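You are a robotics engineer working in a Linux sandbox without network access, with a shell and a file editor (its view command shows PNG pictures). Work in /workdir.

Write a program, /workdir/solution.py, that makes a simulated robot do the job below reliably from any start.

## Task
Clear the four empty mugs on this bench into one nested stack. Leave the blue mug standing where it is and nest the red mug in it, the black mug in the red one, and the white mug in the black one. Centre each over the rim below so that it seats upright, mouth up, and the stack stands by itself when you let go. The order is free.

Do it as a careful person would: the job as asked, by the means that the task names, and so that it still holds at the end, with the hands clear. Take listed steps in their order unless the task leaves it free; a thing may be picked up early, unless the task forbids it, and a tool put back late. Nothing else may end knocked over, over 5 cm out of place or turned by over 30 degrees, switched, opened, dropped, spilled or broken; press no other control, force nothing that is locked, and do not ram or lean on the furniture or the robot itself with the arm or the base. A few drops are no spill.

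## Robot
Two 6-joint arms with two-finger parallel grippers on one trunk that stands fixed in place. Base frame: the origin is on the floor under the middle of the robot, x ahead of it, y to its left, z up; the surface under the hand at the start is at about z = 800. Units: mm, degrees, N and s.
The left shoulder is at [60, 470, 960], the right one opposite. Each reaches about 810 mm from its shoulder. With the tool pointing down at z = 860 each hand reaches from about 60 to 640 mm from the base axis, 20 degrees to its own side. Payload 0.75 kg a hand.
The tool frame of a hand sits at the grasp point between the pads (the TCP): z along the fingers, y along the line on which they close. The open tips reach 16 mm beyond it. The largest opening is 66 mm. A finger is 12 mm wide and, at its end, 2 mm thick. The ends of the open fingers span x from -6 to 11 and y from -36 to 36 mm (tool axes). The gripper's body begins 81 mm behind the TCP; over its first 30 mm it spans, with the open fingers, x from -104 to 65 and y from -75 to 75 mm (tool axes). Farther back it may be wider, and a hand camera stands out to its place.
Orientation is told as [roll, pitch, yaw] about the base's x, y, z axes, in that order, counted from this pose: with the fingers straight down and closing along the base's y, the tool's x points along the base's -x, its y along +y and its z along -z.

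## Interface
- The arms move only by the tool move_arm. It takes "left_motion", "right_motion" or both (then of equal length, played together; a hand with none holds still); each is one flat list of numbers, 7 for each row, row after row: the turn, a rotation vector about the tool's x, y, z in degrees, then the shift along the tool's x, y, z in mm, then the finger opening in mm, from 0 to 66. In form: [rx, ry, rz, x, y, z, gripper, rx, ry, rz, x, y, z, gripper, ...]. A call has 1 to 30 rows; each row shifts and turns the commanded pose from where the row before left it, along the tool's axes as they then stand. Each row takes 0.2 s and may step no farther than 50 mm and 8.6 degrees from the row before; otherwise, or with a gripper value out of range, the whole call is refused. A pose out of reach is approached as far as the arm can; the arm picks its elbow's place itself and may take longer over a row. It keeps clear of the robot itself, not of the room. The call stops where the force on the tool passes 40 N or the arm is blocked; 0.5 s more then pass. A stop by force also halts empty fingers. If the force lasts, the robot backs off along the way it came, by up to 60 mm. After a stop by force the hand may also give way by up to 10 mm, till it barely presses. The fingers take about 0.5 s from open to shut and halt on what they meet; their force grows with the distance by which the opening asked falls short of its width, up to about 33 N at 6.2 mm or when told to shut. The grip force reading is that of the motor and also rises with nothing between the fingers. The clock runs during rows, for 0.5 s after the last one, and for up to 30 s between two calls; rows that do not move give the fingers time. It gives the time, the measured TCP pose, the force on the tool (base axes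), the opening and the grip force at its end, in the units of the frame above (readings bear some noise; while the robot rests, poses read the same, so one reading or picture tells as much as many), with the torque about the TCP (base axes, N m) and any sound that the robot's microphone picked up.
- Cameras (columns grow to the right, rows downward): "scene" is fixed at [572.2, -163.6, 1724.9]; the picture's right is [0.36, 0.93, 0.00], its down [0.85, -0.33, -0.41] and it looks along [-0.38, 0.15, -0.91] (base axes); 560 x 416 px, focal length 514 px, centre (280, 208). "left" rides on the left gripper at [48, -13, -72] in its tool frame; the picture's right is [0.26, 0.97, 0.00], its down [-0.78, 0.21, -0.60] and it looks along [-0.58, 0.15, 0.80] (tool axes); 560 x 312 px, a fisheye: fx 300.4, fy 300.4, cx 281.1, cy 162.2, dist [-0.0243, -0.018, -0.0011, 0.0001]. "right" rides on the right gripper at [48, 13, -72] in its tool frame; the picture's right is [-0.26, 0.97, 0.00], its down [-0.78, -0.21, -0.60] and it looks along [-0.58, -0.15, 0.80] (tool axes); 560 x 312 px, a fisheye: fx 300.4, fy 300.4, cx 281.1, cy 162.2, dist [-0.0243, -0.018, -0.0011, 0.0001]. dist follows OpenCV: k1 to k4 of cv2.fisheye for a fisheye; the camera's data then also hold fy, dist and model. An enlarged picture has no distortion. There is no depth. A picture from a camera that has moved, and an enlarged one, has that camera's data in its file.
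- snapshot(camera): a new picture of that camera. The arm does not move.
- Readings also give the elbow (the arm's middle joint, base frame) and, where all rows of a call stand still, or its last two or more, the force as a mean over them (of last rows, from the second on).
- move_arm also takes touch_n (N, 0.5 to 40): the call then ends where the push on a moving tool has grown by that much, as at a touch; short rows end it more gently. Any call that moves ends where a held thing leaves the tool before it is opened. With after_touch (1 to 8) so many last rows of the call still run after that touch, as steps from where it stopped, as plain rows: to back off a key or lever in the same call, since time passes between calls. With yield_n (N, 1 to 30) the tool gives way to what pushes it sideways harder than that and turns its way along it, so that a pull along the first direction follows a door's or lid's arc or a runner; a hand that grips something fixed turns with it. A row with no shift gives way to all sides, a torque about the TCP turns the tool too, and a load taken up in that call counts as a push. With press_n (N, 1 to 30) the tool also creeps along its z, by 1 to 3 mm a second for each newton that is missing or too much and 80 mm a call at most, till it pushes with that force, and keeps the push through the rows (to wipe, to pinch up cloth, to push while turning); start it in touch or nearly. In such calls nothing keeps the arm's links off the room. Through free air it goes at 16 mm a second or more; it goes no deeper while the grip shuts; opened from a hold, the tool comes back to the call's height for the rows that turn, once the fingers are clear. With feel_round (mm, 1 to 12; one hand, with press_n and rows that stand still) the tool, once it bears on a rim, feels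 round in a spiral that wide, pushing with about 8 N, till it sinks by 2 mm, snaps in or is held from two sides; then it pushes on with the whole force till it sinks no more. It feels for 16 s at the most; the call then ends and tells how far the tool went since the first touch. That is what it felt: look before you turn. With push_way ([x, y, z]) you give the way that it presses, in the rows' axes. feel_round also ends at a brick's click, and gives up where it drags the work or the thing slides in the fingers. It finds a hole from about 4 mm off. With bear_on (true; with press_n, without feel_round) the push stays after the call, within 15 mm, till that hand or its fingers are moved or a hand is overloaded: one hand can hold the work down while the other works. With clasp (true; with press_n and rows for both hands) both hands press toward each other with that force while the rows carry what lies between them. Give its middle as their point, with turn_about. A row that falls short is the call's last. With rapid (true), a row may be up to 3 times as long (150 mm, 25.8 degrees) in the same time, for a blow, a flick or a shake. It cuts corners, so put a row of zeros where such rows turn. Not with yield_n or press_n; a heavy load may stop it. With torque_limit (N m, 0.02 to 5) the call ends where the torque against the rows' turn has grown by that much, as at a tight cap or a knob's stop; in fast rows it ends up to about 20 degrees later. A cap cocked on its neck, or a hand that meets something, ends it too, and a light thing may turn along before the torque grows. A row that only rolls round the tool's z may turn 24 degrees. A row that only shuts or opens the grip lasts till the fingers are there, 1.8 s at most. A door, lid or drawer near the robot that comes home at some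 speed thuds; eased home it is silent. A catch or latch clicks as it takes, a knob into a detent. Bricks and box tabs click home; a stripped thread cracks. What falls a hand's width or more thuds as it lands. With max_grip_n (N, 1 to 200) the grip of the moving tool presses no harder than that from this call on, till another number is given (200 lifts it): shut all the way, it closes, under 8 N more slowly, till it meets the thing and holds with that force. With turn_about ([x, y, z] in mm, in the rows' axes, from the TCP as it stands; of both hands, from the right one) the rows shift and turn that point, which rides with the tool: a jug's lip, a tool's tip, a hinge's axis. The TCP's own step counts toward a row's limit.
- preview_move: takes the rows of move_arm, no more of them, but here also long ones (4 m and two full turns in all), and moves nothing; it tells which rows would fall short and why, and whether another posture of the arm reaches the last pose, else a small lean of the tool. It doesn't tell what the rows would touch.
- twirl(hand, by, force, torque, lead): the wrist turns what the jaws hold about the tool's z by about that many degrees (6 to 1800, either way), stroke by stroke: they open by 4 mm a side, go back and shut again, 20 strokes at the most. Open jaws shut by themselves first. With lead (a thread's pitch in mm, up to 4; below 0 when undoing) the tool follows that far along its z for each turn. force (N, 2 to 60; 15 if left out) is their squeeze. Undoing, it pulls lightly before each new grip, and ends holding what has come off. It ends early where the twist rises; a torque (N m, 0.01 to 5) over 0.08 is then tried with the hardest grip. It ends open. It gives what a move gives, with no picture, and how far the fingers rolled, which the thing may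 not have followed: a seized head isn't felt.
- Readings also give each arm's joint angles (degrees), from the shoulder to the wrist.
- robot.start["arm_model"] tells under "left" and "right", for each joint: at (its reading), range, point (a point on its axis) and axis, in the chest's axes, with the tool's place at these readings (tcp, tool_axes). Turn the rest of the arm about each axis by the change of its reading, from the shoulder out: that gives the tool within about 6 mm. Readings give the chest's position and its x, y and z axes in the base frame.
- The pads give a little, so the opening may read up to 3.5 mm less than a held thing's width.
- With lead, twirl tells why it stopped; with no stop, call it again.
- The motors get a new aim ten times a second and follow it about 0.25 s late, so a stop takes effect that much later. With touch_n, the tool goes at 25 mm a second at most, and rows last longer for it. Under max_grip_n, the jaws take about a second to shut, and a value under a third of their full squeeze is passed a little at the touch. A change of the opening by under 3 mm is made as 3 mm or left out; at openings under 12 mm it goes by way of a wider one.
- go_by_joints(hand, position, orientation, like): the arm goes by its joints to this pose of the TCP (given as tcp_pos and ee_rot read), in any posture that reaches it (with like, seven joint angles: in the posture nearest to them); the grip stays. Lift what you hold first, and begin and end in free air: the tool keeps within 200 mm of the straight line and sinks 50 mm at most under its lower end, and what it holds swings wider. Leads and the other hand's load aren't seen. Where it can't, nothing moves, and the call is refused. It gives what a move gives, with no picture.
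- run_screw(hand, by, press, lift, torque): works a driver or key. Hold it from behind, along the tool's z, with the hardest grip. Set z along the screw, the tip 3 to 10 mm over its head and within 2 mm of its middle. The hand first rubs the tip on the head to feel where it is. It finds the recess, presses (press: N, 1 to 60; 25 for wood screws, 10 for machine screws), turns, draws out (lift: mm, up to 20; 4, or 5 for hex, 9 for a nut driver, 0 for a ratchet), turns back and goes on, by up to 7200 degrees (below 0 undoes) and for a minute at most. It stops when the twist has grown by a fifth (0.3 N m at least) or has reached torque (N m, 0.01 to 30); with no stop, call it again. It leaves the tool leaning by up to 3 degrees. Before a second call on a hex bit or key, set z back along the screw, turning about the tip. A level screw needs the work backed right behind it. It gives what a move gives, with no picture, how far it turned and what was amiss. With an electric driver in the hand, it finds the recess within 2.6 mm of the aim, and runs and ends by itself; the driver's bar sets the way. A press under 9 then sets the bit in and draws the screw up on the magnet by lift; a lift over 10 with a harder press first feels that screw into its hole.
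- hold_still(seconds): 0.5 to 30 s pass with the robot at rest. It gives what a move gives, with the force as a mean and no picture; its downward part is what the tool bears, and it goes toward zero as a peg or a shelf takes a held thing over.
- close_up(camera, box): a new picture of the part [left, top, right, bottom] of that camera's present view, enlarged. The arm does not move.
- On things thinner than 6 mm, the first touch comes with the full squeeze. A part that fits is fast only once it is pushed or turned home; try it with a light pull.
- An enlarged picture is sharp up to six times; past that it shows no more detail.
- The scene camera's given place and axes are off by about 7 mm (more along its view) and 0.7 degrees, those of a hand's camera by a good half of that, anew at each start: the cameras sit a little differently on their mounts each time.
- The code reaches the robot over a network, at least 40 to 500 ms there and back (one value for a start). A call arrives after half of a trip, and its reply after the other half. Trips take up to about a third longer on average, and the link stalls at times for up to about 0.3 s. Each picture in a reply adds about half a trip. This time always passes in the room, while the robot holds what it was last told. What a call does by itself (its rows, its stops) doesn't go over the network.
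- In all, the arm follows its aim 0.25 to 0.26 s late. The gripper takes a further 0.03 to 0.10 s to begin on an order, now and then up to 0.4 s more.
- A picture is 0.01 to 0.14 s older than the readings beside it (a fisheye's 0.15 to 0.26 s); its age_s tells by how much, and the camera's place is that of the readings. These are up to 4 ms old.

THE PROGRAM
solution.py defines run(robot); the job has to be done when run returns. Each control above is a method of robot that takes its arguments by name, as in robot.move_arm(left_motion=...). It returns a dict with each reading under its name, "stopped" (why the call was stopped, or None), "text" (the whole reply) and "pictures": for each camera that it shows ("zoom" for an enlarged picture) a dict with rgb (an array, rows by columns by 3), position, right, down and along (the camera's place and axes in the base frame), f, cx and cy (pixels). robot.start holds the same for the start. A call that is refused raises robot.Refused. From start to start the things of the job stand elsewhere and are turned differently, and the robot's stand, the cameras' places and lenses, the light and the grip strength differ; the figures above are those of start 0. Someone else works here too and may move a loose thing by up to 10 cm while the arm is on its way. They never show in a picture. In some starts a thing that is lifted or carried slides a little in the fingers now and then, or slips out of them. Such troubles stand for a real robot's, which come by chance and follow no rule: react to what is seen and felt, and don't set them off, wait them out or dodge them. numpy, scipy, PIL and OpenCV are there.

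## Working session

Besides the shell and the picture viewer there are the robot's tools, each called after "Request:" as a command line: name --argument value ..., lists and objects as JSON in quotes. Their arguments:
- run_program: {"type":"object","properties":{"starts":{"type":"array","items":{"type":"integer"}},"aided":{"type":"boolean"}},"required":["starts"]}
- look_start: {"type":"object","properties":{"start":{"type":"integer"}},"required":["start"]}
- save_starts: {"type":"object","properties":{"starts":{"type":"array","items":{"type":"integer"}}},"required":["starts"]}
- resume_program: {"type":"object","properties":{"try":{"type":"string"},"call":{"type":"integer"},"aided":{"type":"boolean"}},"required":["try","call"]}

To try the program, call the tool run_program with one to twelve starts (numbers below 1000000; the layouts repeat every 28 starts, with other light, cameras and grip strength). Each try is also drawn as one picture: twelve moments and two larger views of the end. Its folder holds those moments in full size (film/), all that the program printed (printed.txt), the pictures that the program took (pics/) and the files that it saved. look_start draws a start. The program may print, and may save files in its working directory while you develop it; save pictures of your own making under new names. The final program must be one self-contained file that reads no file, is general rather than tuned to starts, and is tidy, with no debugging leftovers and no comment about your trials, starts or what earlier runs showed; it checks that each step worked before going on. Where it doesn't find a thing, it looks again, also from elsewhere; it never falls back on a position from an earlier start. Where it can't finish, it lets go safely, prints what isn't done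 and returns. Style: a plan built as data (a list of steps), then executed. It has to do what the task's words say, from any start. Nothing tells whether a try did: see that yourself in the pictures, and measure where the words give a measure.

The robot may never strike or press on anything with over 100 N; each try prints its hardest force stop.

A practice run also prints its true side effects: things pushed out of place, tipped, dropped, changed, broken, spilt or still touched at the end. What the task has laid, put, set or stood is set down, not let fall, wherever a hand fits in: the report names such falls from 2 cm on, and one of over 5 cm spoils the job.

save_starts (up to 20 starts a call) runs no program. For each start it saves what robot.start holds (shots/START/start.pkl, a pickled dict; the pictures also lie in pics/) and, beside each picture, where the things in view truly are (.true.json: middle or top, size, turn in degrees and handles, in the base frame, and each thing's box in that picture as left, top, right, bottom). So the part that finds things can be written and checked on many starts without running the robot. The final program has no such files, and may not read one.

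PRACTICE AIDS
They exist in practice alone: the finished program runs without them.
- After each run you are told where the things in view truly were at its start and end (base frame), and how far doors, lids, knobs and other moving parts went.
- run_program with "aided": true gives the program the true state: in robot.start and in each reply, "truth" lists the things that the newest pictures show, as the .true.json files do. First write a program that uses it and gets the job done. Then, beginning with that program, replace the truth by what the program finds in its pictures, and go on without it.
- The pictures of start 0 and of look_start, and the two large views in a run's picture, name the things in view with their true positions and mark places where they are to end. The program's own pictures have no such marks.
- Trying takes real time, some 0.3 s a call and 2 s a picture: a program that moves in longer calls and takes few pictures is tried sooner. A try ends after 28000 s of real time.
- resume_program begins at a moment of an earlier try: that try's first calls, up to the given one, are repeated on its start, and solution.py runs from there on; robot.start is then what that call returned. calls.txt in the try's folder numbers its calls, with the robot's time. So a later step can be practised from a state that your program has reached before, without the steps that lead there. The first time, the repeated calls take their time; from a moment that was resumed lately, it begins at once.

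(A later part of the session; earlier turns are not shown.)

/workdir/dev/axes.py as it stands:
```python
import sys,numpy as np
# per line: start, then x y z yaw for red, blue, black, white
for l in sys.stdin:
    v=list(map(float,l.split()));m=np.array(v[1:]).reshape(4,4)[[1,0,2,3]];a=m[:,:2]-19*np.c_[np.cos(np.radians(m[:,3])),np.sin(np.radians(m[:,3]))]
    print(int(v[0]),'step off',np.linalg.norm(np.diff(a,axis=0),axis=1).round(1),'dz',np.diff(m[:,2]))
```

Request:
run_program --starts '[256,257,258,259,260,261,262,263]'

```text
start 256: the program ran to its end; ended at 339 s after 207 calls; force stops 0; side effects: none; picture: runs/047_start256/film.png
truly, at the start (base frame, mm): mug middle [305.0, 267.0, 847.0], turned 90.0 degrees; mug middle [324.0, 69.0, 847.0], turned -16.0 degrees; mug middle [469.0, 55.0, 847.0], turned 69.0 degrees; mug middle [379.0, -178.0, 847.0], turned 105.0 degrees; blue second plug middle [552.0, 208.0, 807.0], turned 0.0 degrees; blue patch lead middle [590.0, 63.0, 804.0]; rehearsal cassette middle [557.0, -150.0, 805.0], turned -89.0 degrees; blue first plug middle [627.0, 218.0, 807.0], turned 0.0 degrees; session bench purple drawer middle [406.0, 20.0, 678.0], slid to 0.0 (shut 0.0, open 340.0)
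truly, at the end (base frame, mm): mug middle [289.0, 72.0, 939.0], turned -173.0 degrees; mug middle [324.0, 69.0, 847.0], turned -16.0 degrees; mug middle [295.0, 89.0, 1029.0], turned 127.0 degrees; mug middle [318.0, 67.0, 1122.0], turned -36.0 degrees; red foam windscreen middle [552.0, -425.0, 835.0]
truly, parts that move: session bench purple drawer slides from 0 (shut) to 340 (open) mm: 0 at the start, 0 to 0 on the way, 0 at the end; session bench black drawer slides from 0 (shut) to 340 (open) mm: 0 at the start, 0 to 0 on the way, 0 at the end; television remote mute button slides from 0 (shut) to 3 (open) mm: -0 at the start, -0 to -0 on the way, -0 at the end; lead tester test button slides from 0 (shut) to 3 (open) mm: -0 at the start, -0 to -0 on the way, -0 at the end; lead tester power switch turns from 0 (shut) to 50 (open) degrees: -0 at the start, -0 to -0 on the way, -0 at the end; session bench grey drawer slides from 0 (shut) to 340 (open) mm: 0 at the start, 0 to 0 on the way, 0 at the end
The four mugs stand in one stack.

start 257: the program ran to its end; ended at 328 s after 180 calls; force stops 0; side effects: none; picture: runs/047_start257/film.png
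truly, at the start (base frame, mm): mug middle [345.0, 146.0, 847.0], turned -144.0 degrees; mug middle [339.0, 4.0, 847.0], turned -11.0 degrees; mug middle [512.0, -29.0, 847.0], turned -81.0 degrees; mug middle [365.0, -180.0, 847.0], turned -54.0 degrees; blue second plug middle [602.0, 108.0, 807.0], turned 0.0 degrees; session bench purple drawer middle [456.0, -80.0, 678.0], slid to 0.0 (shut 0.0, open 340.0)
truly, at the end (base frame, mm): mug middle [322.0, -11.0, 939.0], turned -86.0 degrees; mug middle [339.0, 4.0, 847.0], turned -10.0 degrees; mug middle [321.0, -13.0, 1030.0], turned -89.0 degrees; mug middle [323.0, -14.0, 1122.0], turned -84.0 degrees
truly, parts that move: session bench purple drawer slides from 0 (shut) to 340 (open) mm: 0 at the start, 0 to 0 on the way, 0 at the end; session bench black drawer slides from 0 (shut) to 340 (open) mm: 0 at the start, 0 to 0 on the way, 0 at the end; lead tester test button slides from 0 (shut) to 3 (open) mm: -0 at the start, -0 to -0 on the way, -0 at the end
The four mugs stand in one stack.

start 258: the program ran to its end; ended at 307 s after 175 calls; force stops 0; side effects: none; picture: runs/047_start258/film.png
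truly, at the start (base frame, mm): mug middle [285.0, 95.0, 847.0], turned 127.0 degrees; mug middle [329.0, -134.0, 847.0], turned 130.0 degrees; mug middle [478.0, -48.0, 847.0], turned 121.0 degrees; mug middle [422.0, -362.0, 847.0], turned 60.0 degrees; blue second plug middle [552.0, 108.0, 807.0], turned 0.0 degrees; blue patch lead middle [590.0, -37.0, 804.0]; rehearsal cassette middle [557.0, -250.0, 805.0], turned -89.0 degrees; session bench purple drawer middle [406.0, -80.0, 678.0], slid to 0.0 (shut 0.0, open 340.0); blue first plug middle [627.0, 118.0, 807.0], turned 0.0 degrees
truly, at the end (base frame, mm): mug middle [324.0, -141.0, 939.0], turned 157.0 degrees; mug middle [329.0, -134.0, 847.0], turned 130.0 degrees; mug middle [339.0, -129.0, 1030.0], turned 90.0 degrees; mug middle [322.0, -138.0, 1122.0], turned 153.0 degrees; red foam windscreen middle [552.0, -525.0, 835.0]; green preamp end plug middle [537.0, 502.0, 810.0], turned 0.0 degrees
truly, parts that move: session bench purple drawer slides from 0 (shut) to 340 (open) mm: 0 at the start, 0 to 0 on the way, 0 at the end; lead tester test button slides from 0 (shut) to 3 (open) mm: -0 at the start, -0 to -0 on the way, -0 at the end; lead tester power switch turns from 0 (shut) to 50 (open) degrees: -0 at the start, -0 to -0 on the way, -0 at the end; session bench grey drawer slides from 0 (shut) to 340 (open) mm: 0 at the start, 0 to 0 on the way, 0 at the end; television remote mute button slides from 0 (shut) to 3 (open) mm: -0 at the start, -0 to -0 on the way, -0 at the end
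The four mugs stand in one stack.

start 259: the program ran to its end; ended at 329 s after 204 calls; force stops 0; side effects: none; picture: runs/047_start259/film.png
truly, at the start (base frame, mm): mug middle [360.0, 303.0, 847.0], turned -42.0 degrees; mug middle [330.0, 65.0, 847.0], turned 153.0 degrees; mug middle [474.0, 67.0, 847.0], turned -74.0 degrees; mug middle [436.0, -154.0, 847.0], turned -91.0 degrees; blue second plug middle [552.0, 208.0, 807.0], turned 0.0 degrees; rehearsal cassette middle [557.0, -150.0, 805.0], turned -89.0 degrees
truly, at the end (base frame, mm): mug middle [335.0, 43.0, 939.0], turned -129.0 degrees; mug middle [330.0, 65.0, 847.0], turned 153.0 degrees; mug middle [360.0, 45.0, 1030.0], turned -34.0 degrees; mug middle [356.0, 40.0, 1122.0], turned -49.0 degrees; red foam windscreen middle [552.0, -425.0, 835.0]
truly, parts that move: session bench black drawer slides from 0 (shut) to 340 (open) mm: 0 at the start, 0 to 0 on the way, 0 at the end; session bench purple drawer slides from 0 (shut) to 340 (open) mm: 0 at the start, 0 to 0 on the way, 0 at the end; television remote mute button slides from 0 (shut) to 3 (open) mm: -0 at the start, -0 to -0 on the way, -0 at the end; lead tester test button slides from 0 (shut) to 3 (open) mm: -0 at the start, -0 to -0 on the way, -0 at the end; lead tester power switch turns from 0 (shut) to 50 (open) degrees: -0 at the start, -0 to -0 on the way, -0 at the end
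The four mugs stand in one stack.

start 260: the program ran to its end; ended at 329 s after 170 calls; force stops 0; side effects: none; picture: runs/047_start260/film.png
truly, at the start (base frame, mm): mug middle [302.0, 229.0, 847.0], turned -179.0 degrees; mug middle [389.0, -38.0, 847.0], turned 39.0 degrees; mug middle [391.0, 127.0, 847.0], turned 3.0 degrees; mug middle [303.0, -264.0, 847.0], turned -46.0 degrees; blue second plug middle [552.0, 208.0, 807.0], turned 0.0 degrees; rehearsal cassette middle [557.0, -150.0, 805.0], turned -89.0 degrees; blue patch lead middle [590.0, 63.0, 804.0]; session bench purple drawer middle [406.0, 20.0, 678.0], slid to 0.0 (shut 0.0, open 340.0); blue first plug middle [627.0, 218.0, 807.0], turned 0.0 degrees; microphone lead middle [589.0, 431.0, 805.0]
truly, at the end (base frame, mm): mug middle [359.0, -58.0, 939.0], turned -149.0 degrees; mug middle [389.0, -38.0, 847.0], turned 39.0 degrees; mug middle [385.0, -60.0, 1031.0], turned -44.0 degrees; mug middle [354.0, -58.0, 1121.0], turned -147.0 degrees; red foam windscreen middle [552.0, -425.0, 835.0]; green preamp end plug middle [537.0, 602.0, 810.0], turned 0.0 degrees
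truly, parts that move: session bench purple drawer slides from 0 (shut) to 340 (open) mm: 0 at the start, 0 to 0 on the way, 0 at the end; session bench black drawer slides from 0 (shut) to 340 (open) mm: 0 at the start, 0 to 0 on the way, 0 at the end; lead tester test button slides from 0 (shut) to 3 (open) mm: -0 at the start, -0 to -0 on the way, -0 at the end
The four mugs stand in one stack.

start 261: the program ran to its end; ended at 327 s after 161 calls; force stops 0; side effects: none; picture: runs/047_start261/film.png
truly, at the start (base frame, mm): mug middle [319.0, 175.0, 847.0], turned 106.0 degrees; mug middle [304.0, -69.0, 847.0], turned 25.0 degrees; mug middle [462.0, -35.0, 847.0], turned 90.0 degrees; mug middle [410.0, -372.0, 847.0], turned -45.0 degrees; blue second plug middle [552.0, 158.0, 807.0], turned 0.0 degrees; rehearsal cassette middle [557.0, -200.0, 805.0], turned -89.0 degrees; blue patch lead middle [590.0, 13.0, 804.0]; old drive middle [607.0, -360.0, 873.0], turned -90.0 degrees; session bench purple drawer middle [406.0, -30.0, 678.0], slid to 0.0 (shut 0.0, open 340.0)
truly, at the end (base frame, mm): mug middle [270.0, -80.0, 939.0], turned -168.0 degrees; mug middle [304.0, -69.0, 847.0], turned 26.0 degrees; mug middle [293.0, -58.0, 1030.0], turned 73.0 degrees; mug middle [298.0, -61.0, 1122.0], turned 59.0 degrees; red foam windscreen middle [552.0, -475.0, 835.0]
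truly, parts that move: session bench purple drawer slides from 0 (shut) to 340 (open) mm: 0 at the start, 0 to 0 on the way, 0 at the end; session bench black drawer slides from 0 (shut) to 340 (open) mm: 0 at the start, 0 to 0 on the way, 0 at the end; lead tester power switch turns from 0 (shut) to 50 (open) degrees: -0 at the start, -0 to -0 on the way, -0 at the end; session bench grey drawer slides from 0 (shut) to 340 (open) mm: 0 at the start, 0 to 0 on the way, 0 at the end; television remote mute button slides from 0 (shut) to 3 (open) mm: -0 at the start, -0 to -0 on the way, -0 at the end; television remote source button slides from 0 (shut) to 3 (open) mm: -0 at the start, -0 to -0 on the way, -0 at the end; television remote power button slides from 0 (shut) to 3 (open) mm: -0 at the start, -0 to -0 on the way, -0 at the end
The four mugs stand in one stack.

start 262: the program ran to its end; ended at 328 s after 209 calls; force stops 0; side effects: none; picture: runs/047_start262/film.png
truly, at the start (base frame, mm): mug middle [418.0, 175.0, 847.0], turned -56.0 degrees; mug middle [286.0, 98.0, 847.0], turned -77.0 degrees; mug middle [463.0, 25.0, 847.0], turned -103.0 degrees; mug middle [377.0, -126.0, 847.0], turned 125.0 degrees; blue second plug middle [552.0, 208.0, 807.0], turned 0.0 degrees; rehearsal cassette middle [557.0, -150.0, 805.0], turned -89.0 degrees; blue patch lead middle [590.0, 63.0, 804.0]; blue first plug middle [627.0, 218.0, 807.0], turned 0.0 degrees; session bench purple drawer middle [406.0, 20.0, 678.0], slid to 0.0 (shut 0.0, open 340.0)
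truly, at the end (base frame, mm): mug middle [279.0, 96.0, 938.0], turned -100.0 degrees; mug middle [286.0, 98.0, 847.0], turned -77.0 degrees; mug middle [272.0, 95.0, 1030.0], turned -123.0 degrees; mug middle [277.0, 128.0, 1122.0], turned 109.0 degrees; red foam windscreen middle [552.0, -425.0, 835.0]; green preamp end plug middle [537.0, 602.0, 810.0], turned 0.0 degrees
truly, parts that move: session bench purple drawer slides from 0 (shut) to 340 (open) mm: 0 at the start, 0 to 0 on the way, 0 at the end; session bench black drawer slides from 0 (shut) to 340 (open) mm: 0 at the start, 0 to 0 on the way, 0 at the end; green microphone end plug release tab turns from 0 (shut) to 9 (open) degrees: -0 at the start, -0 to -0 on the way, -0 at the end; lead tester test button slides from 0 (shut) to 3 (open) mm: -0 at the start, -0 to -0 on the way, -0 at the end; lead tester power switch turns from 0 (shut) to 50 (open) degrees: -0 at the start, -0 to -0 on the way, -0 at the end; cassette record key slides from 0 (shut) to 3 (open) mm: -0 at the start, -0 to -0 on the way, -0 at the end
The four mugs stand in one stack.

start 263: the program ran to its end; ended at 310 s after 202 calls; force stops 0; side effects: none; picture: runs/047_start263/film.png
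truly, at the start (base frame, mm): mug middle [410.0, 331.0, 847.0], turned 152.0 degrees; mug middle [409.0, -57.0, 847.0], turned -81.0 degrees; mug middle [507.0, 114.0, 847.0], turned 47.0 degrees; mug middle [478.0, -309.0, 847.0], turned -92.0 degrees; blue second plug middle [602.0, 208.0, 807.0], turned 0.0 degrees
truly, at the end (base frame, mm): mug middle [391.0, -49.0, 939.0], turned -149.0 degrees; mug middle [409.0, -57.0, 847.0], turned -81.0 degrees; mug middle [418.0, -28.0, 1030.0], turned 58.0 degrees; mug middle [429.0, -42.0, 1122.0], turned 2.0 degrees
truly, parts that move: session bench black drawer slides from 0 (shut) to 340 (open) mm: 0 at the start, 0 to 0 on the way, 0 at the end; session bench purple drawer slides from 0 (shut) to 340 (open) mm: 0 at the start, 0 to 0 on the way, 0 at the end; lead tester test button slides from 0 (shut) to 3 (open) mm: -0 at the start, -0 to -0 on the way, -0 at the end; session bench grey drawer slides from 0 (shut) to 340 (open) mm: 0 at the start, 0 to 0 on the way, 0 at the end; television remote mute button slides from 0 (shut) to 3 (open) mm: -0 at the start, -0 to -0 on the way, -0 at the end
The four mugs stand in one stack.
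```

```bash
cd /workdir && cat parts/30_plan.py | grep -v DBG
```

```text
# ---------------------------------------------------------------- planning

# By the hand's lean: how far the TCP lies ahead of the mug's axis, aside of it and below the rim.
# A leaning finger spans a chord of the mouth, which has to be short and centred.
PINCHES = {-45: (-3.5, 35.2, 6.5), -30: (-3.5, 36.0, 12.0), 15: (5.0, 37.3, 12.0),
           25: (5.0, 36.8, 12.0), 35: (6.5, 36.0, 10.5), 45: (7.5, 35.2, 8.0), 55: (6.0, 35.2, 2.0)}
GRIP_OPENING = 42.0
LEANS = (15.0, 25.0, 35.0, 45.0)                # the hand leans back to reach far and high
RIGHTING_LEANS = (-45.0, -30.0, 25.0, 35.0, 45.0, 55.0)         # for a fallen mug
SETTLED_LEAN = 20.0                             # a mug that slides turns till no more lean is left
HEADINGS = np.arange(-180.0, 180.0, 10.0)
LIFT = 60.0                                     # takes the fingers off a rim
POISE = 38.0                                    # leaves their tips just short of it
CARRY = 32.0                                    # a mug travels this low over the bench
PUSH_HEIGHT = BENCH + 48.0                      # the fingertips pass over a fallen mug's handle
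OVER_FALLEN = 80.0                              # from there, this takes them clear of the mug
CLUTTER = (560.0, 970.0)                        # equipment may stand beyond this x, up to this z
# Right of a y, tall equipment is known to take the room beyond an x and up to a z.
EQUIPMENT = np.array([(520.0, -390.0, 875.0), (594.0, -260.0, 950.0)])
DECK = (170.0, 865.0)                           # the robot's own deck reaches to this x and z
BRINK = 360.0                                   # short of this x, a mug might roll off the bench
HOVER = 45.0                                    # gap over the stack before the camera steers
LEAST_HOVER = 32.0                              # what has to be left of it under a mug that slid
ASIDE = 100.0                                   # a mug waits there while the stack is measured


@dataclass
class Grasp:
    """A pinch on the rim: the arm, its lean, the side of the mug, how far that has slid down."""
    arm: Arm
    lean: float
    side: int
    drop: float = 0.0

    def slid(self, share):
        """The grasp when the mug has turned in the fingers by a share of what it may."""
        settled = np.clip(self.lean, -SETTLED_LEAN, SETTLED_LEAN)
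        return replace(self, lean=self.lean + share * (settled - self.lean))

    def pose(self, rim, heading):
        axes = spin(2, heading) @ spin(1, -self.lean) @ TOOL_DOWN
        ahead, aside, depth = (np.interp(self.lean, list(PINCHES), column)
                               for column in zip(*PINCHES.values()))
        offset = (ahead * level(heading) + self.side * aside * axes[..., 1]
                  + (self.drop - depth) * UP)
        tipped = turn_onto(UP, rim.axis)
        return Pose(rim.centre + offset @ tipped.T, tipped @ axes)

    def look_pose(self, rim, heading):
        """A pose short of the rim from which the hand's camera sees all of it."""
        back = LIFT * UP - np.interp(self.lean, (-55, 15, 55), (-62, 26, 56)) * level(heading)
        return self.pose(rim, heading).shifted(back @ turn_onto(UP, rim.axis).T)

    @property
    def aside(self):
        return np.array([0.0, math.copysign(ASIDE, self.arm.shoulder[1]), 0.0])

    def wait_pose(self, rim, heading):
        return self.pose(rim, heading).shifted(HOVER * UP + self.aside)

    def held(self, tool):
        """The rim, if it sits in the fingers as meant."""
        meant = self.pose(Rim(np.zeros(3), UP), 0.0)
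        turn = tool.axes @ meant.axes.T
        return Rim(tool.place - turn @ meant.place, turn @ UP)

    def as_seen(self, view, tool, white):
        """The grasp with the lean that the hand's own camera shows, if it shows the rim."""
        best, least = self, 0.3
        for lean, slide in itertools.product(np.arange(-45.0, 56.0, 10.0), (0.0, 8.0)):
            guess = replace(self, lean=lean).held(tool)
            guess.centre -= slide * guess.axis
            rim = fit_rim(view, guess, white, reach=6.0)
            x, y, z = rim.axis @ tool.axes
            if (rim.seen > least and abs(y) < 0.2 and angle_between(rim.axis, guess.axis) < 15
                    and np.linalg.norm(rim.centre - guess.centre) < 22):
                best, least = replace(self, lean=math.degrees(math.atan2(-x, -z))), rim.seen
        return best

    def load(self, handle):
        """Balls round the held mug in the tool's frame, as gripped and as it may slide."""
        mug = Mug(Rim(np.zeros(3), UP), handle)
        balls = mug.balls()
        tools = (grasp.pose(mug.rim, 0.0) for grasp in (self, self.slid(1.0)))
        return np.vstack([np.hstack([(balls[:, :3] - tool.place) @ tool.axes, balls[:, 3:]])
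                          for tool in tools])


@dataclass
class Transfer:
    """How a mug gets from its place to a goal, and the posture of the arm that watches."""
    cost: float
    grasp: Grasp
    pick_heading: float
    goal: Rim
    goal_heading: float
    watch_posture: np.ndarray | None

    def moved(self, mug):
        return Mug(Rim(self.goal.centre, UP), mug.handle + self.goal_heading - self.pick_heading)


def gap_between(balls, others):
    """The least gap from each set of balls to another set."""
    apart = np.linalg.norm(balls[..., :, None, :3] - others[:, :3], axis=-1)
    return (apart - balls[..., 3:] - others[:, 3]).min(axis=(-1, -2))


def over_bench(balls):
    """The least gap from each set of balls down to the bench or to the robot's deck."""
    x, z = balls[..., 0] - balls[..., 3], balls[..., 2] - balls[..., 3]
    return np.minimum(z - BENCH, np.maximum(x - DECK[0], z - DECK[1])).min(axis=-1)


def body_gap(balls, mug):
    """The least gap from each set of balls to a mug's body."""
    local = (balls[..., :3] - mug.middle) @ turn_onto(UP, mug.rim.axis)
    out = np.linalg.norm(local[..., :2], axis=-1) - MUG_RADIUS
    over = np.abs(local[..., 2]) - MUG_HEIGHT / 2
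    outside = np.hypot(np.maximum(out, 0), np.maximum(over, 0))
    return (outside + np.minimum(np.maximum(out, over), 0) - balls[..., 3]).min(axis=-1)


def room(balls, mugs):
    """The least gap from each set of balls to the tall equipment, the mugs and their handles."""
    outside = ((balls[..., None, :3] - EQUIPMENT) * [-1, 1, 1]).max(axis=-1) - balls[..., 3:]
    gap = outside.min(axis=(-1, -2)) + 10
    for mug in mugs:
        gap = np.min([gap, body_gap(balls, mug), gap_between(balls, mug.handle_balls())], axis=0)
    return gap


def trespass(balls):
    """How deep each set of balls reaches in among the equipment at the back of the bench."""
    depth = np.minimum(balls[..., 0] - CLUTTER[0], CLUTTER[1] - balls[..., 2]) + balls[..., 3]
    return np.maximum(depth.max(axis=-1), 0)


def strain(joints):
    """Cost of a posture: it grows toward the joints' limits and is infinite beyond them."""
    spare = np.minimum(joints - JOINT_LOW, JOINT_HIGH - joints)
    cost = 3 * np.exp(-np.maximum(spare, 0) / [10, 8, 12, 20, 8, 15]).sum(axis=-1)
    return np.where(spare.min(axis=-1) > 0, cost, np.inf)


def crowding(gap, least):
    """Cost of a gap: it grows as the gap shrinks and is infinite below the least."""
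    return np.where(gap > least, 3 * np.exp(-np.maximum(gap - least, 0) / 15), np.inf)


def reach_costs(arm, poses, mugs, opening=GRIP_OPENING):
    """For each heading, the cost of the worst of these tool poses."""
    joints = np.array([arm.solve(pose) for pose in poses])
    balls = arm.balls(joints, opening)
    gap = np.minimum(room(balls, mugs), over_bench(balls) + 10)
    return (strain(joints) + crowding(gap, 18.0) + trespass(balls) / 20).max(axis=0)


def pick_costs(grasp, mug, others):
    pose = grasp.pose(mug.rim, HEADINGS)
    poses = [pose, pose.shifted(LIFT * UP), pose.shifted(POISE * mug.rim.axis),
             grasp.look_pose(mug.rim, HEADINGS)]
    off_handle = np.abs(wrap(HEADINGS + 90 * grasp.side - mug.handle))
    return reach_costs(grasp.arm, poses, others) + crowding(off_handle, 50.0) / 2


def place_costs(grasp, goal, others, handle):
    """For each heading, the cost of standing a mug at a goal; `handle` counts from the heading."""
    pose = grasp.pose(goal, HEADINGS)
    poses = [pose, pose.shifted(LIFT * UP), grasp.slid(0.4).pose(goal, HEADINGS)]
    handles = np.array([Mug(goal, heading + handle).handle_balls() for heading in HEADINGS])
    beside = [mug for mug in others if mug.middle[2] > goal.foot[2]]
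    return (reach_costs(grasp.arm, poses, others) + crowding(room(handles, beside), 20.0)
            + max(BRINK - goal.centre[0], 0) / 40)


def hidden_share(eyes, points, balls, size):
    """For each eye, the share of the points hidden by the balls, scaled by `size`."""
    rays = points - eyes[:, None]
    length = np.linalg.norm(rays, axis=-1, keepdims=True)
    to_ball = balls[..., :3] - eyes[:, None]
    along = np.clip((rays / length) @ np.swapaxes(to_ball, -1, -2), 0, length)
    miss = np.sum(to_ball ** 2, axis=-1)[:, None] - 2 * along * (
        (rays / length) @ np.swapaxes(to_ball, -1, -2)) + along ** 2
    return np.any(miss < (size * balls[..., None, :, 3]) ** 2, axis=-1).mean(axis=1)


def plan_watch(watcher, grasp, load, heading, goal, mugs):
    """Cost and joints of the best posture from which to watch a rim come down to its goal."""
    centre = goal.centre
    azimuth, dip, distance, roll = (v.ravel() for v in np.meshgrid(
        np.arange(-165.0, 180.0, 15.0), (38.0, 45.0, 52.0), (240.0, 280.0, 320.0),
        np.arange(-150.0, 151.0, 30.0)))
    joints = watcher.solve(watcher.aimed(centre, azimuth, dip, distance, roll))
    cost = strain(joints) / 2 + np.abs(dip - 45) / 15 + (distance - 240) / 80 + np.abs(roll) / 200
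    joints, cost = joints[np.isfinite(cost)], cost[np.isfinite(cost)]
    if not len(cost):
        return np.inf, None
    balls = watcher.balls(joints, OPEN)
    eyes = watcher.tool(joints).carry(watcher.camera.place[None])[:, 0]
    seat = grasp.pose(goal, heading)
    seated, raised, waiting = (
        grasp.arm.balls(grasp.arm.solve(pose), GRIP_OPENING, held) for pose, held in (
            (seat, ()), (seat.shifted(LIFT * UP), ()), (grasp.wait_pose(goal, heading), load)))
    cost += crowding(gap_between(balls, np.vstack([seated, raised, waiting])), 45.0)
    cost += crowding(room(balls, mugs), 40.0) + trespass(balls) / 20
    rim = centre + GLAZE_RADIUS * spokes(UP, 36)
    rims = np.vstack([rim - PITCH * UP, rim, rim + HOVER * UP])
    cost += 20 * hidden_share(eyes, rim, seated, 0.85)
    cost += 20 * hidden_share(eyes, rim - PITCH * UP, waiting, 1.2)
    cost += 25 * hidden_share(eyes, rims, balls[:, :2 * len(FINGER_BALLS)], 1.3)
    return cost.min(), joints[np.argmin(cost)]


def plan_lookout(arm, target, mugs):
    """Joints that point a hand's camera at a target from well above the mugs, or None."""
    azimuth, dip, distance, roll = (v.ravel() for v in np.meshgrid(
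        np.arange(-90.0, 91.0, 15.0), (45.0, 55.0, 65.0), (280.0, 380.0),
        np.arange(-150.0, 181.0, 30.0)))
    joints = arm.solve(arm.aimed(target, azimuth, dip, distance, roll))
    balls = arm.balls(joints, OPEN)
    cost = (strain(joints) + crowding(room(balls, mugs), 50.0) + crowding(over_bench(balls), 190.0)
            - distance / 25)
    return joints[np.argmin(cost)] if np.isfinite(cost.min()) else None


def plan_transfer(arms, mug, others, goal, failed, watched):
    """The best way to take a mug to a goal, or None; grasps that have failed count as worse."""
    options = []
    leans = RIGHTING_LEANS if mug.tilt > FALLEN else LEANS
    for (arm, other), lean, side in itertools.product((arms, arms[::-1]), leans, (1, -1)):
        grasp = Grasp(arm, lean, side)
        pick = pick_costs(grasp, mug, others)
        pick_heading = HEADINGS[np.argmin(pick)]
        place = place_costs(grasp, goal, others, mug.handle - pick_heading)
        cost = pick.min() + abs(lean) / 15 + 2 * failed.count(grasp)
        options += [(cost + place[k], grasp, other, pick_heading, HEADINGS[k])
                    for k in np.argsort(place)[:5]]
    best = None
    for cost, grasp, other, pick_heading, goal_heading in sorted(options, key=lambda o: o[0]):
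        limit = best.cost if best else np.inf
        if cost >= limit:
            break
        extra, posture = 0.0, None
        if watched:
            load = grasp.load(mug.handle - pick_heading)
            extra, posture = plan_watch(other, grasp, load, goal_heading, goal, others)
        if cost + extra < limit:
            best = Transfer(cost + extra, grasp, pick_heading, goal, goal_heading, posture)
    return best


def righting_cost(arms, mug, others):
    """Cost of the easiest grasp of a fallen mug."""
    return min(pick_costs(Grasp(*choice), mug, others).min()
               for choice in itertools.product(arms, RIGHTING_LEANS, (1, -1)))


def pushes(arms, mug, others, front):
    """The ways for shut fingers to push a fallen mug: cost, outcome, arm and poses of each.

    Pushed sideways near one end, it swings about the other; pushed on an end, it slides.
    It has to stay behind x = `front`.
    """
    tight = min(room(mug.balls(), others) - 4, 12.0)
    headings, leans, twists = (v.ravel() for v in np.meshgrid(
        HEADINGS[::2], (5.0, 20.0, 35.0, 50.0), np.arange(0.0, 360.0, 60.0)))
    axes = spin(2, headings) @ spin(1, -leans) @ TOOL_DOWN @ spin(2, twists)
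    for end, sense in itertools.product((1, -1), (1, -1, 0)):
        out = end * level(azimuth_of(mug.rim.axis))
        way = sense * np.cross(UP, out) if sense else -out
        pivot = np.array([*mug.middle[:2], PUSH_HEIGHT]) - 30 * out
        lever = 57 * out - (MUG_RADIUS + 8) * way if sense else 86 * out
        places = [pivot + lever - 25 * way + rise * UP for rise in (OVER_FALLEN, 0.0)]
        over, beside = (Pose(place, axes) for place in places)
        costs = np.array([reach_costs(arm, [over, beside], others, 0.0) + crowding(
            body_gap(arm.balls(arm.solve(beside), 0.0), mug), 10.0 if sense else 20.0)
            for arm in arms])
        for stroke in np.arange(0.0, 91.0, 15.0):
            slide = stroke * way * (sense == 0)
            pushed = mug.pushed(pivot, sense * stroke, slide)
            places.append(pivot + spin(2, sense * stroke) @ lever + slide)
            ends = [Pose(places[-1] + rise * UP, axes) for rise in (0.0, OVER_FALLEN)]
            costs = np.maximum(costs, [reach_costs(arm, ends, others, 0.0) for arm in arms])
            if (costs.min() == np.inf or room(pushed.balls(), others) < tight
                    or trespass(pushed.balls()) > max(trespass(mug.balls()) + 10, 30)
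                    or pushed.middle[0] < min(front, mug.middle[0] - 5)):
                break
            if stroke >= 30:
                k, j = np.unravel_index(np.argmin(costs + leans / 20), costs.shape)
                yield (costs[k, j] + stroke / 45, pushed, arms[k],
                       [Pose(place, axes[j]) for place in places])


def plan_push(arms, mug, others, front):
    """Arm and poses of the first of the fewest pushes that make a fallen mug graspable, or None."""
    states, tried = [(0.0, mug, None)], [mug]
    for _ in range(6):
        reached = [(cost + more, pushed, first or push) for cost, state, first in states
                   for more, pushed, *push in pushes(arms, state, others, front)]
        states, options = [], []
        for cost, pushed, first in sorted(reached, key=lambda state: state[0]):
            if len(states) < 20 and all(pushed.distance(other) > 28 for other in tried):
                tried.append(pushed)
                states.append((cost, pushed, first))
                grasps = [righting_cost(arms, pushed.pushed(pushed.middle, by), others)
                          for by in (-10, 10)]
                if min(grasps) < np.inf:
                    options.append((cost + np.minimum(grasps, 25).mean(), first))
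        if options:
            return min(options, key=lambda option: option[0])[1]
    return None


def free_spots(arms, spots, mugs):
    """Rims of a mug on free places between known spots, those that both arms reach best first."""
    places = np.concatenate([np.linspace(a, b, 9)[:, :2] for a in spots for b in spots])
    places = np.unique(np.round(places / 20) * 20, axis=0)
    free = np.min([np.linalg.norm(places - mug.middle[:2], axis=1) for mug in mugs], axis=0)
    far = np.max([np.linalg.norm(places - arm.shoulder[:2], axis=1) for arm in arms], axis=0)
    order = np.argsort(far - np.minimum(free, 160))
    chosen = spaced(places[order][free[order] > 125], 35.0)[:16]
    return [Rim(np.array([*place, LEVELS[0]]), UP) for place in chosen]


def rate_routes(arm, corners, mugs, other_arm):
    """Costs of routes through joint waypoints; infinite for one that may touch something."""
    path = np.concatenate([np.linspace(corners[:, k], corners[:, k + 1], 8, axis=1)
                           for k in range(corners.shape[1] - 1)], axis=1)
    balls = arm.balls(path, arm.opening, arm.load)
    other_balls = other_arm.balls(other_arm.joints, other_arm.opening, other_arm.load)
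    gap = np.min([room(balls, mugs), over_bench(balls) + 30,
                  gap_between(balls, other_balls) - 15], axis=0)
    tools = arm.tool(path)
    # Near its ends a route may be as tight as they are.
    from_ends = np.linalg.norm(tools.place[:, :, None] - tools.place[:, None, [0, -1]], axis=-1)
    end_gaps = gap[:, None, [0, -1]]
    wanted = np.minimum((end_gaps + 0.25 * from_ends).min(axis=-1), 55.0)
    least = np.minimum((end_gaps + 0.05 * from_ends).min(axis=-1) - 8, 22.0)
    outside = np.maximum(JOINT_LOW - corners, corners - JOINT_HIGH)[:, 1:-1].max(axis=(1, 2))
    stretch = np.maximum(STRETCHED - corners[:, 1:-1, 2], 0).max(axis=1)
    cost = (np.abs(np.diff(path, axis=1)).max(axis=2).sum(axis=1)
            + 20 * np.maximum(outside, 0) + stretch ** 2 / 2
            + 8 * np.maximum(wanted - gap, 0).max(axis=1) + 4 * trespass(balls).max(axis=1))
    if len(arm.load):                           # keep it upright, low and off the bench's edge
        steps = np.linalg.norm(np.diff(tools.place, axis=1), axis=-1)
        tilt = np.degrees(np.arccos(np.clip((tools.axes @ arm.load_axis)[..., 2], -1, 1)))
        x, _, z = np.moveaxis(tools.carry(arm.load[:1, :3])[:, :, 0], -1, 0)
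        nearer = np.maximum(np.minimum(x[:, :1], x[:, -1:]) - x, 0)
        cost += np.sum(steps * (tilt / 40 + (z - LEVELS[0]) / 150 + nearer / 40)[:, 1:], axis=1)
    return cost + 1e4 * np.maximum(least - gap, 0).max(axis=1), np.all(gap >= least, axis=1)


def plan_route(arm, goal, mugs, other_arm):
    """Joint waypoints to a posture, clear of the mugs and the other arm: a random search."""
    rng = np.random.default_rng(arm.routes)
    arm.routes += 1
    count, vias = 160, 3
    start, end = arm.pose.place, arm.tool(goal).place
    share = np.sort(rng.uniform(0, 1, (count, vias, 1)), axis=1)
    place = start + share * (end - start)
    if len(arm.load):
        place[:count // 2, :2, 2], place[:count // 2, 2, 2] = min(start[2], end[2]), end[2]
    place += rng.uniform([-130, -130, 0], [90, 130, 230], (count, 1, 3)) * rng.uniform(
        0, 1, (count, 1, 3)) ** [1, 1, 2]
    share[0, :, 0] = np.linspace(0, 1, vias + 2)[1:-1]
    place[0] = arm.tool(arm.joints + share[0] * (goal - arm.joints)).place
    for scatter in (50.0, 30.0, 15.0, 0.0):
        axes = arm.tool(arm.joints + share * (goal - arm.joints)).axes
        if len(arm.load):
            axes = turn_onto(axes @ arm.load_axis, UP) @ axes
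        ends = [np.broadcast_to(joints, (count, 1, 6)) for joints in (arm.joints, goal)]
        corners = np.concatenate([ends[0], arm.solve(Pose(place, axes)), ends[1]], axis=1)
        cost, clear = rate_routes(arm, corners, mugs, other_arm)
        best = np.argmin(cost)
        if clear[best] and cost[best] < np.abs(goal - arm.joints).max() + 25:
            break
        vary = rng.normal(0, scatter, (count, vias, 4))
        vary *= rng.uniform(0, 1, vary.shape) < 0.5
        vary[0] = 0
        place, share = place[best] + vary[..., :3], np.clip(share[best] + vary[..., 3:] / 300, 0, 1)
    if not clear[best]:
        raise Setback(f"there is no clear way for the {arm.side} arm")
    return list(corners[best, 1:])
```

```bash
cd /workdir && python3 dev/axes.py <<'E'
248 302 -49 939 177 338 -50 847 0 336 -42 1030 28 328 -34 1122 62
249 351 -49 938 -82 344 -48 847 -107 339 -49 1030 -122 331 -40 1122 -167
250 305 -101 939 6 285 -85 847 97 288 -84 1030 83 272 -90 1122 144
251 323 37 939 -93 340 63 847 27 333 70 1030 59 341 48 1121 -27
252 312 -87 938 -171 321 -98 847 -125 315 -74 1030 127 323 -71 1122 96
253 359 -8 939 -58 353 -11 847 -79 347 -10 1030 -97 366 -1 1120 -23
254 364 7 939 -84 379 30 847 17 357 43 1030 103 370 43 1121 57
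255 328 -92 939 -96 312 -75 847 -177 327 -93 1030 -101 334 -58 1122 79
256 289 72 939 -173 324 69 847 -16 295 89 1029 127 318 67 1122 -36
257 322 -11 939 -86 339 4 847 -10 321 -13 1030 -89 323 -14 1122 -84
258 324 -141 939 157 329 -134 847 130 339 -129 1030 90 322 -138 1122 153
259 335 43 939 -129 330 65 847 153 360 45 1030 -34 356 40 1122 -49
260 359 -58 939 -149 389 -38 847 39 385 -60 1031 -44 354 -58 1121 -147
261 270 -80 939 -168 304 -69 847 26 293 -58 1030 73 298 -61 1122 59
262 279 96 938 -100 286 98 847 -77 272 95 1030 -123 277 128 1122 109
263 391 -49 939 -149 409 -57 847 -81 418 -28 1030 58 429 -42 1122 2
E
python3 - <<'E'
import glob
from PIL import Image, ImageDraw
W=Image.new('RGB',(4*380,4*282))
for k,s in enumerate(range(248,264)):
    f=sorted(glob.glob(f'runs/04[67]_start{s}/film/*.png'))[-1]
    im=Image.open(f).convert('RGB').resize((380,282),Image.LANCZOS)
    ImageDraw.Draw(im).text((5,5),str(s),fill=(255,255,0))
    W.paste(im,(380*(k%4),282*(k//4)))
W.save('dev/ends_046.png')
E
cmp solution.py dev/final_v4.py && cmp solution.py runs/047_start263/solution.py && echo same; grep -c . runs/04[567]_start*/printed.txt | grep -v ':1$'
```

```text
248 step off [2.  2.  0.2] dz [92. 91. 92.]
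249 step off [1.3 2.8 2.9] dz [91. 92. 92.]
250 step off [1.5 0.4 2.4] dz [92. 91. 92.]
251 step off [1.8 2.4 3. ] dz [92. 91. 91.]
252 step off [2.  6.7 1.6] dz [91. 92. 92.]
253 step off [0.6 0.8 2.6] dz [92. 91. 90.]
254 step off [1.9 1.6 3. ] dz [92. 91. 91.]
255 step off [1.3 1.4 2.3] dz [92. 91. 92.]
256 step off [2.1 1.5 5.8] dz [92. 90. 93.]
257 step off [0.8 2.  1.2] dz [92. 91. 92.]
258 step off [0.3 2.5 1.4] dz [92. 91. 92.]
259 step off [1.4 3.5 1.5] dz [92. 91. 92.]
260 step off [2.  4.2 1.6] dz [92. 92. 90.]
261 step off [2.1 1.1 1.4] dz [92. 91. 92.]
262 step off [1.9 3.8 1.2] dz [91. 92. 92.]
263 step off [1.6 4.9 2.5] dz [92. 91. 92.]
same
runs/045_start238/printed.txt:3
runs/045_start240/printed.txt:3
runs/045_start245/printed.txt:2
runs/045_start247/printed.txt:3
runs/046_start254/printed.txt:2
runs/046_start255/printed.txt:2
```

View /workdir/dev/ends_046.png

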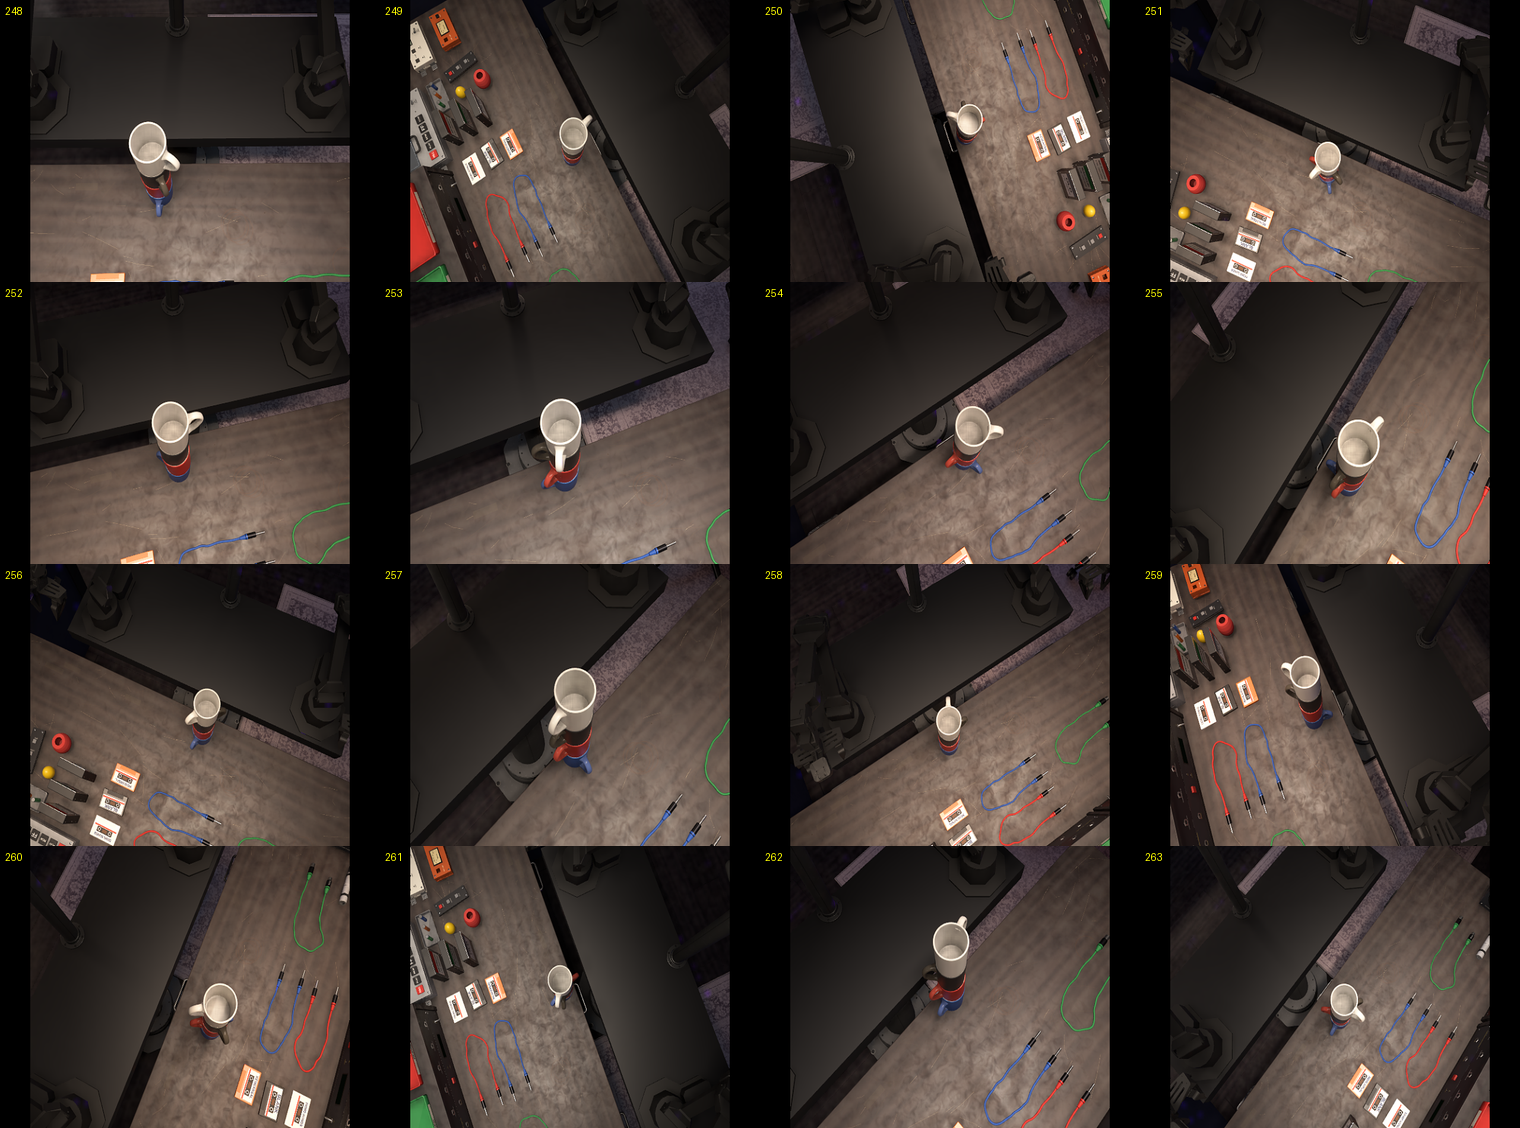

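```bash
cd /workdir && python3 - <<'E'
import glob
from PIL import Image, ImageDraw
runs=['045_start240','045_start245','045_start247','046_start255']
rows=[sorted(glob.glob(f'runs/{r}/pics/*_scene.png')) for r in runs]
n=max(map(len,rows)); print([len(r) for r in rows])
w,h=230,171
W=Image.new('RGB',(n*w,4*h))
for j,(r,fs) in enumerate(zip(runs,rows)):
    for k,f in enumerate(fs):
        im=Image.open(f).convert('RGB').resize((w,h),Image.LANCZOS)
        ImageDraw.Draw(im).text((3,3),r[-3:]+' '+f.split('/')[-1][:3],fill=(255,255,0))
        W.paste(im,(w*k,h*j))
W.save('dev/slips_045.png')
E
```

```text
[8, 6, 7, 6]
```

View /workdir/dev/slips_045.png

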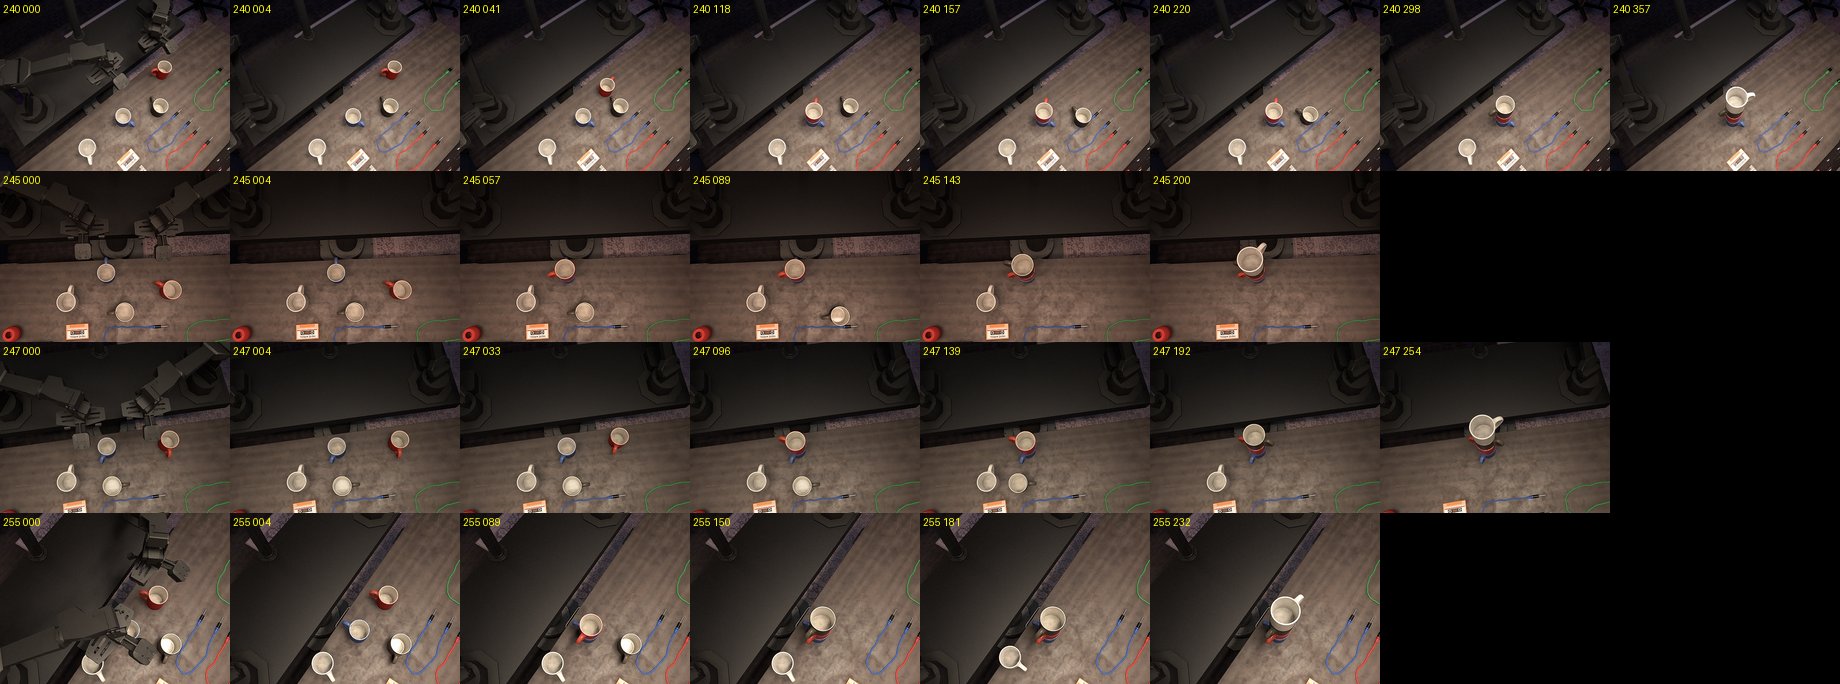

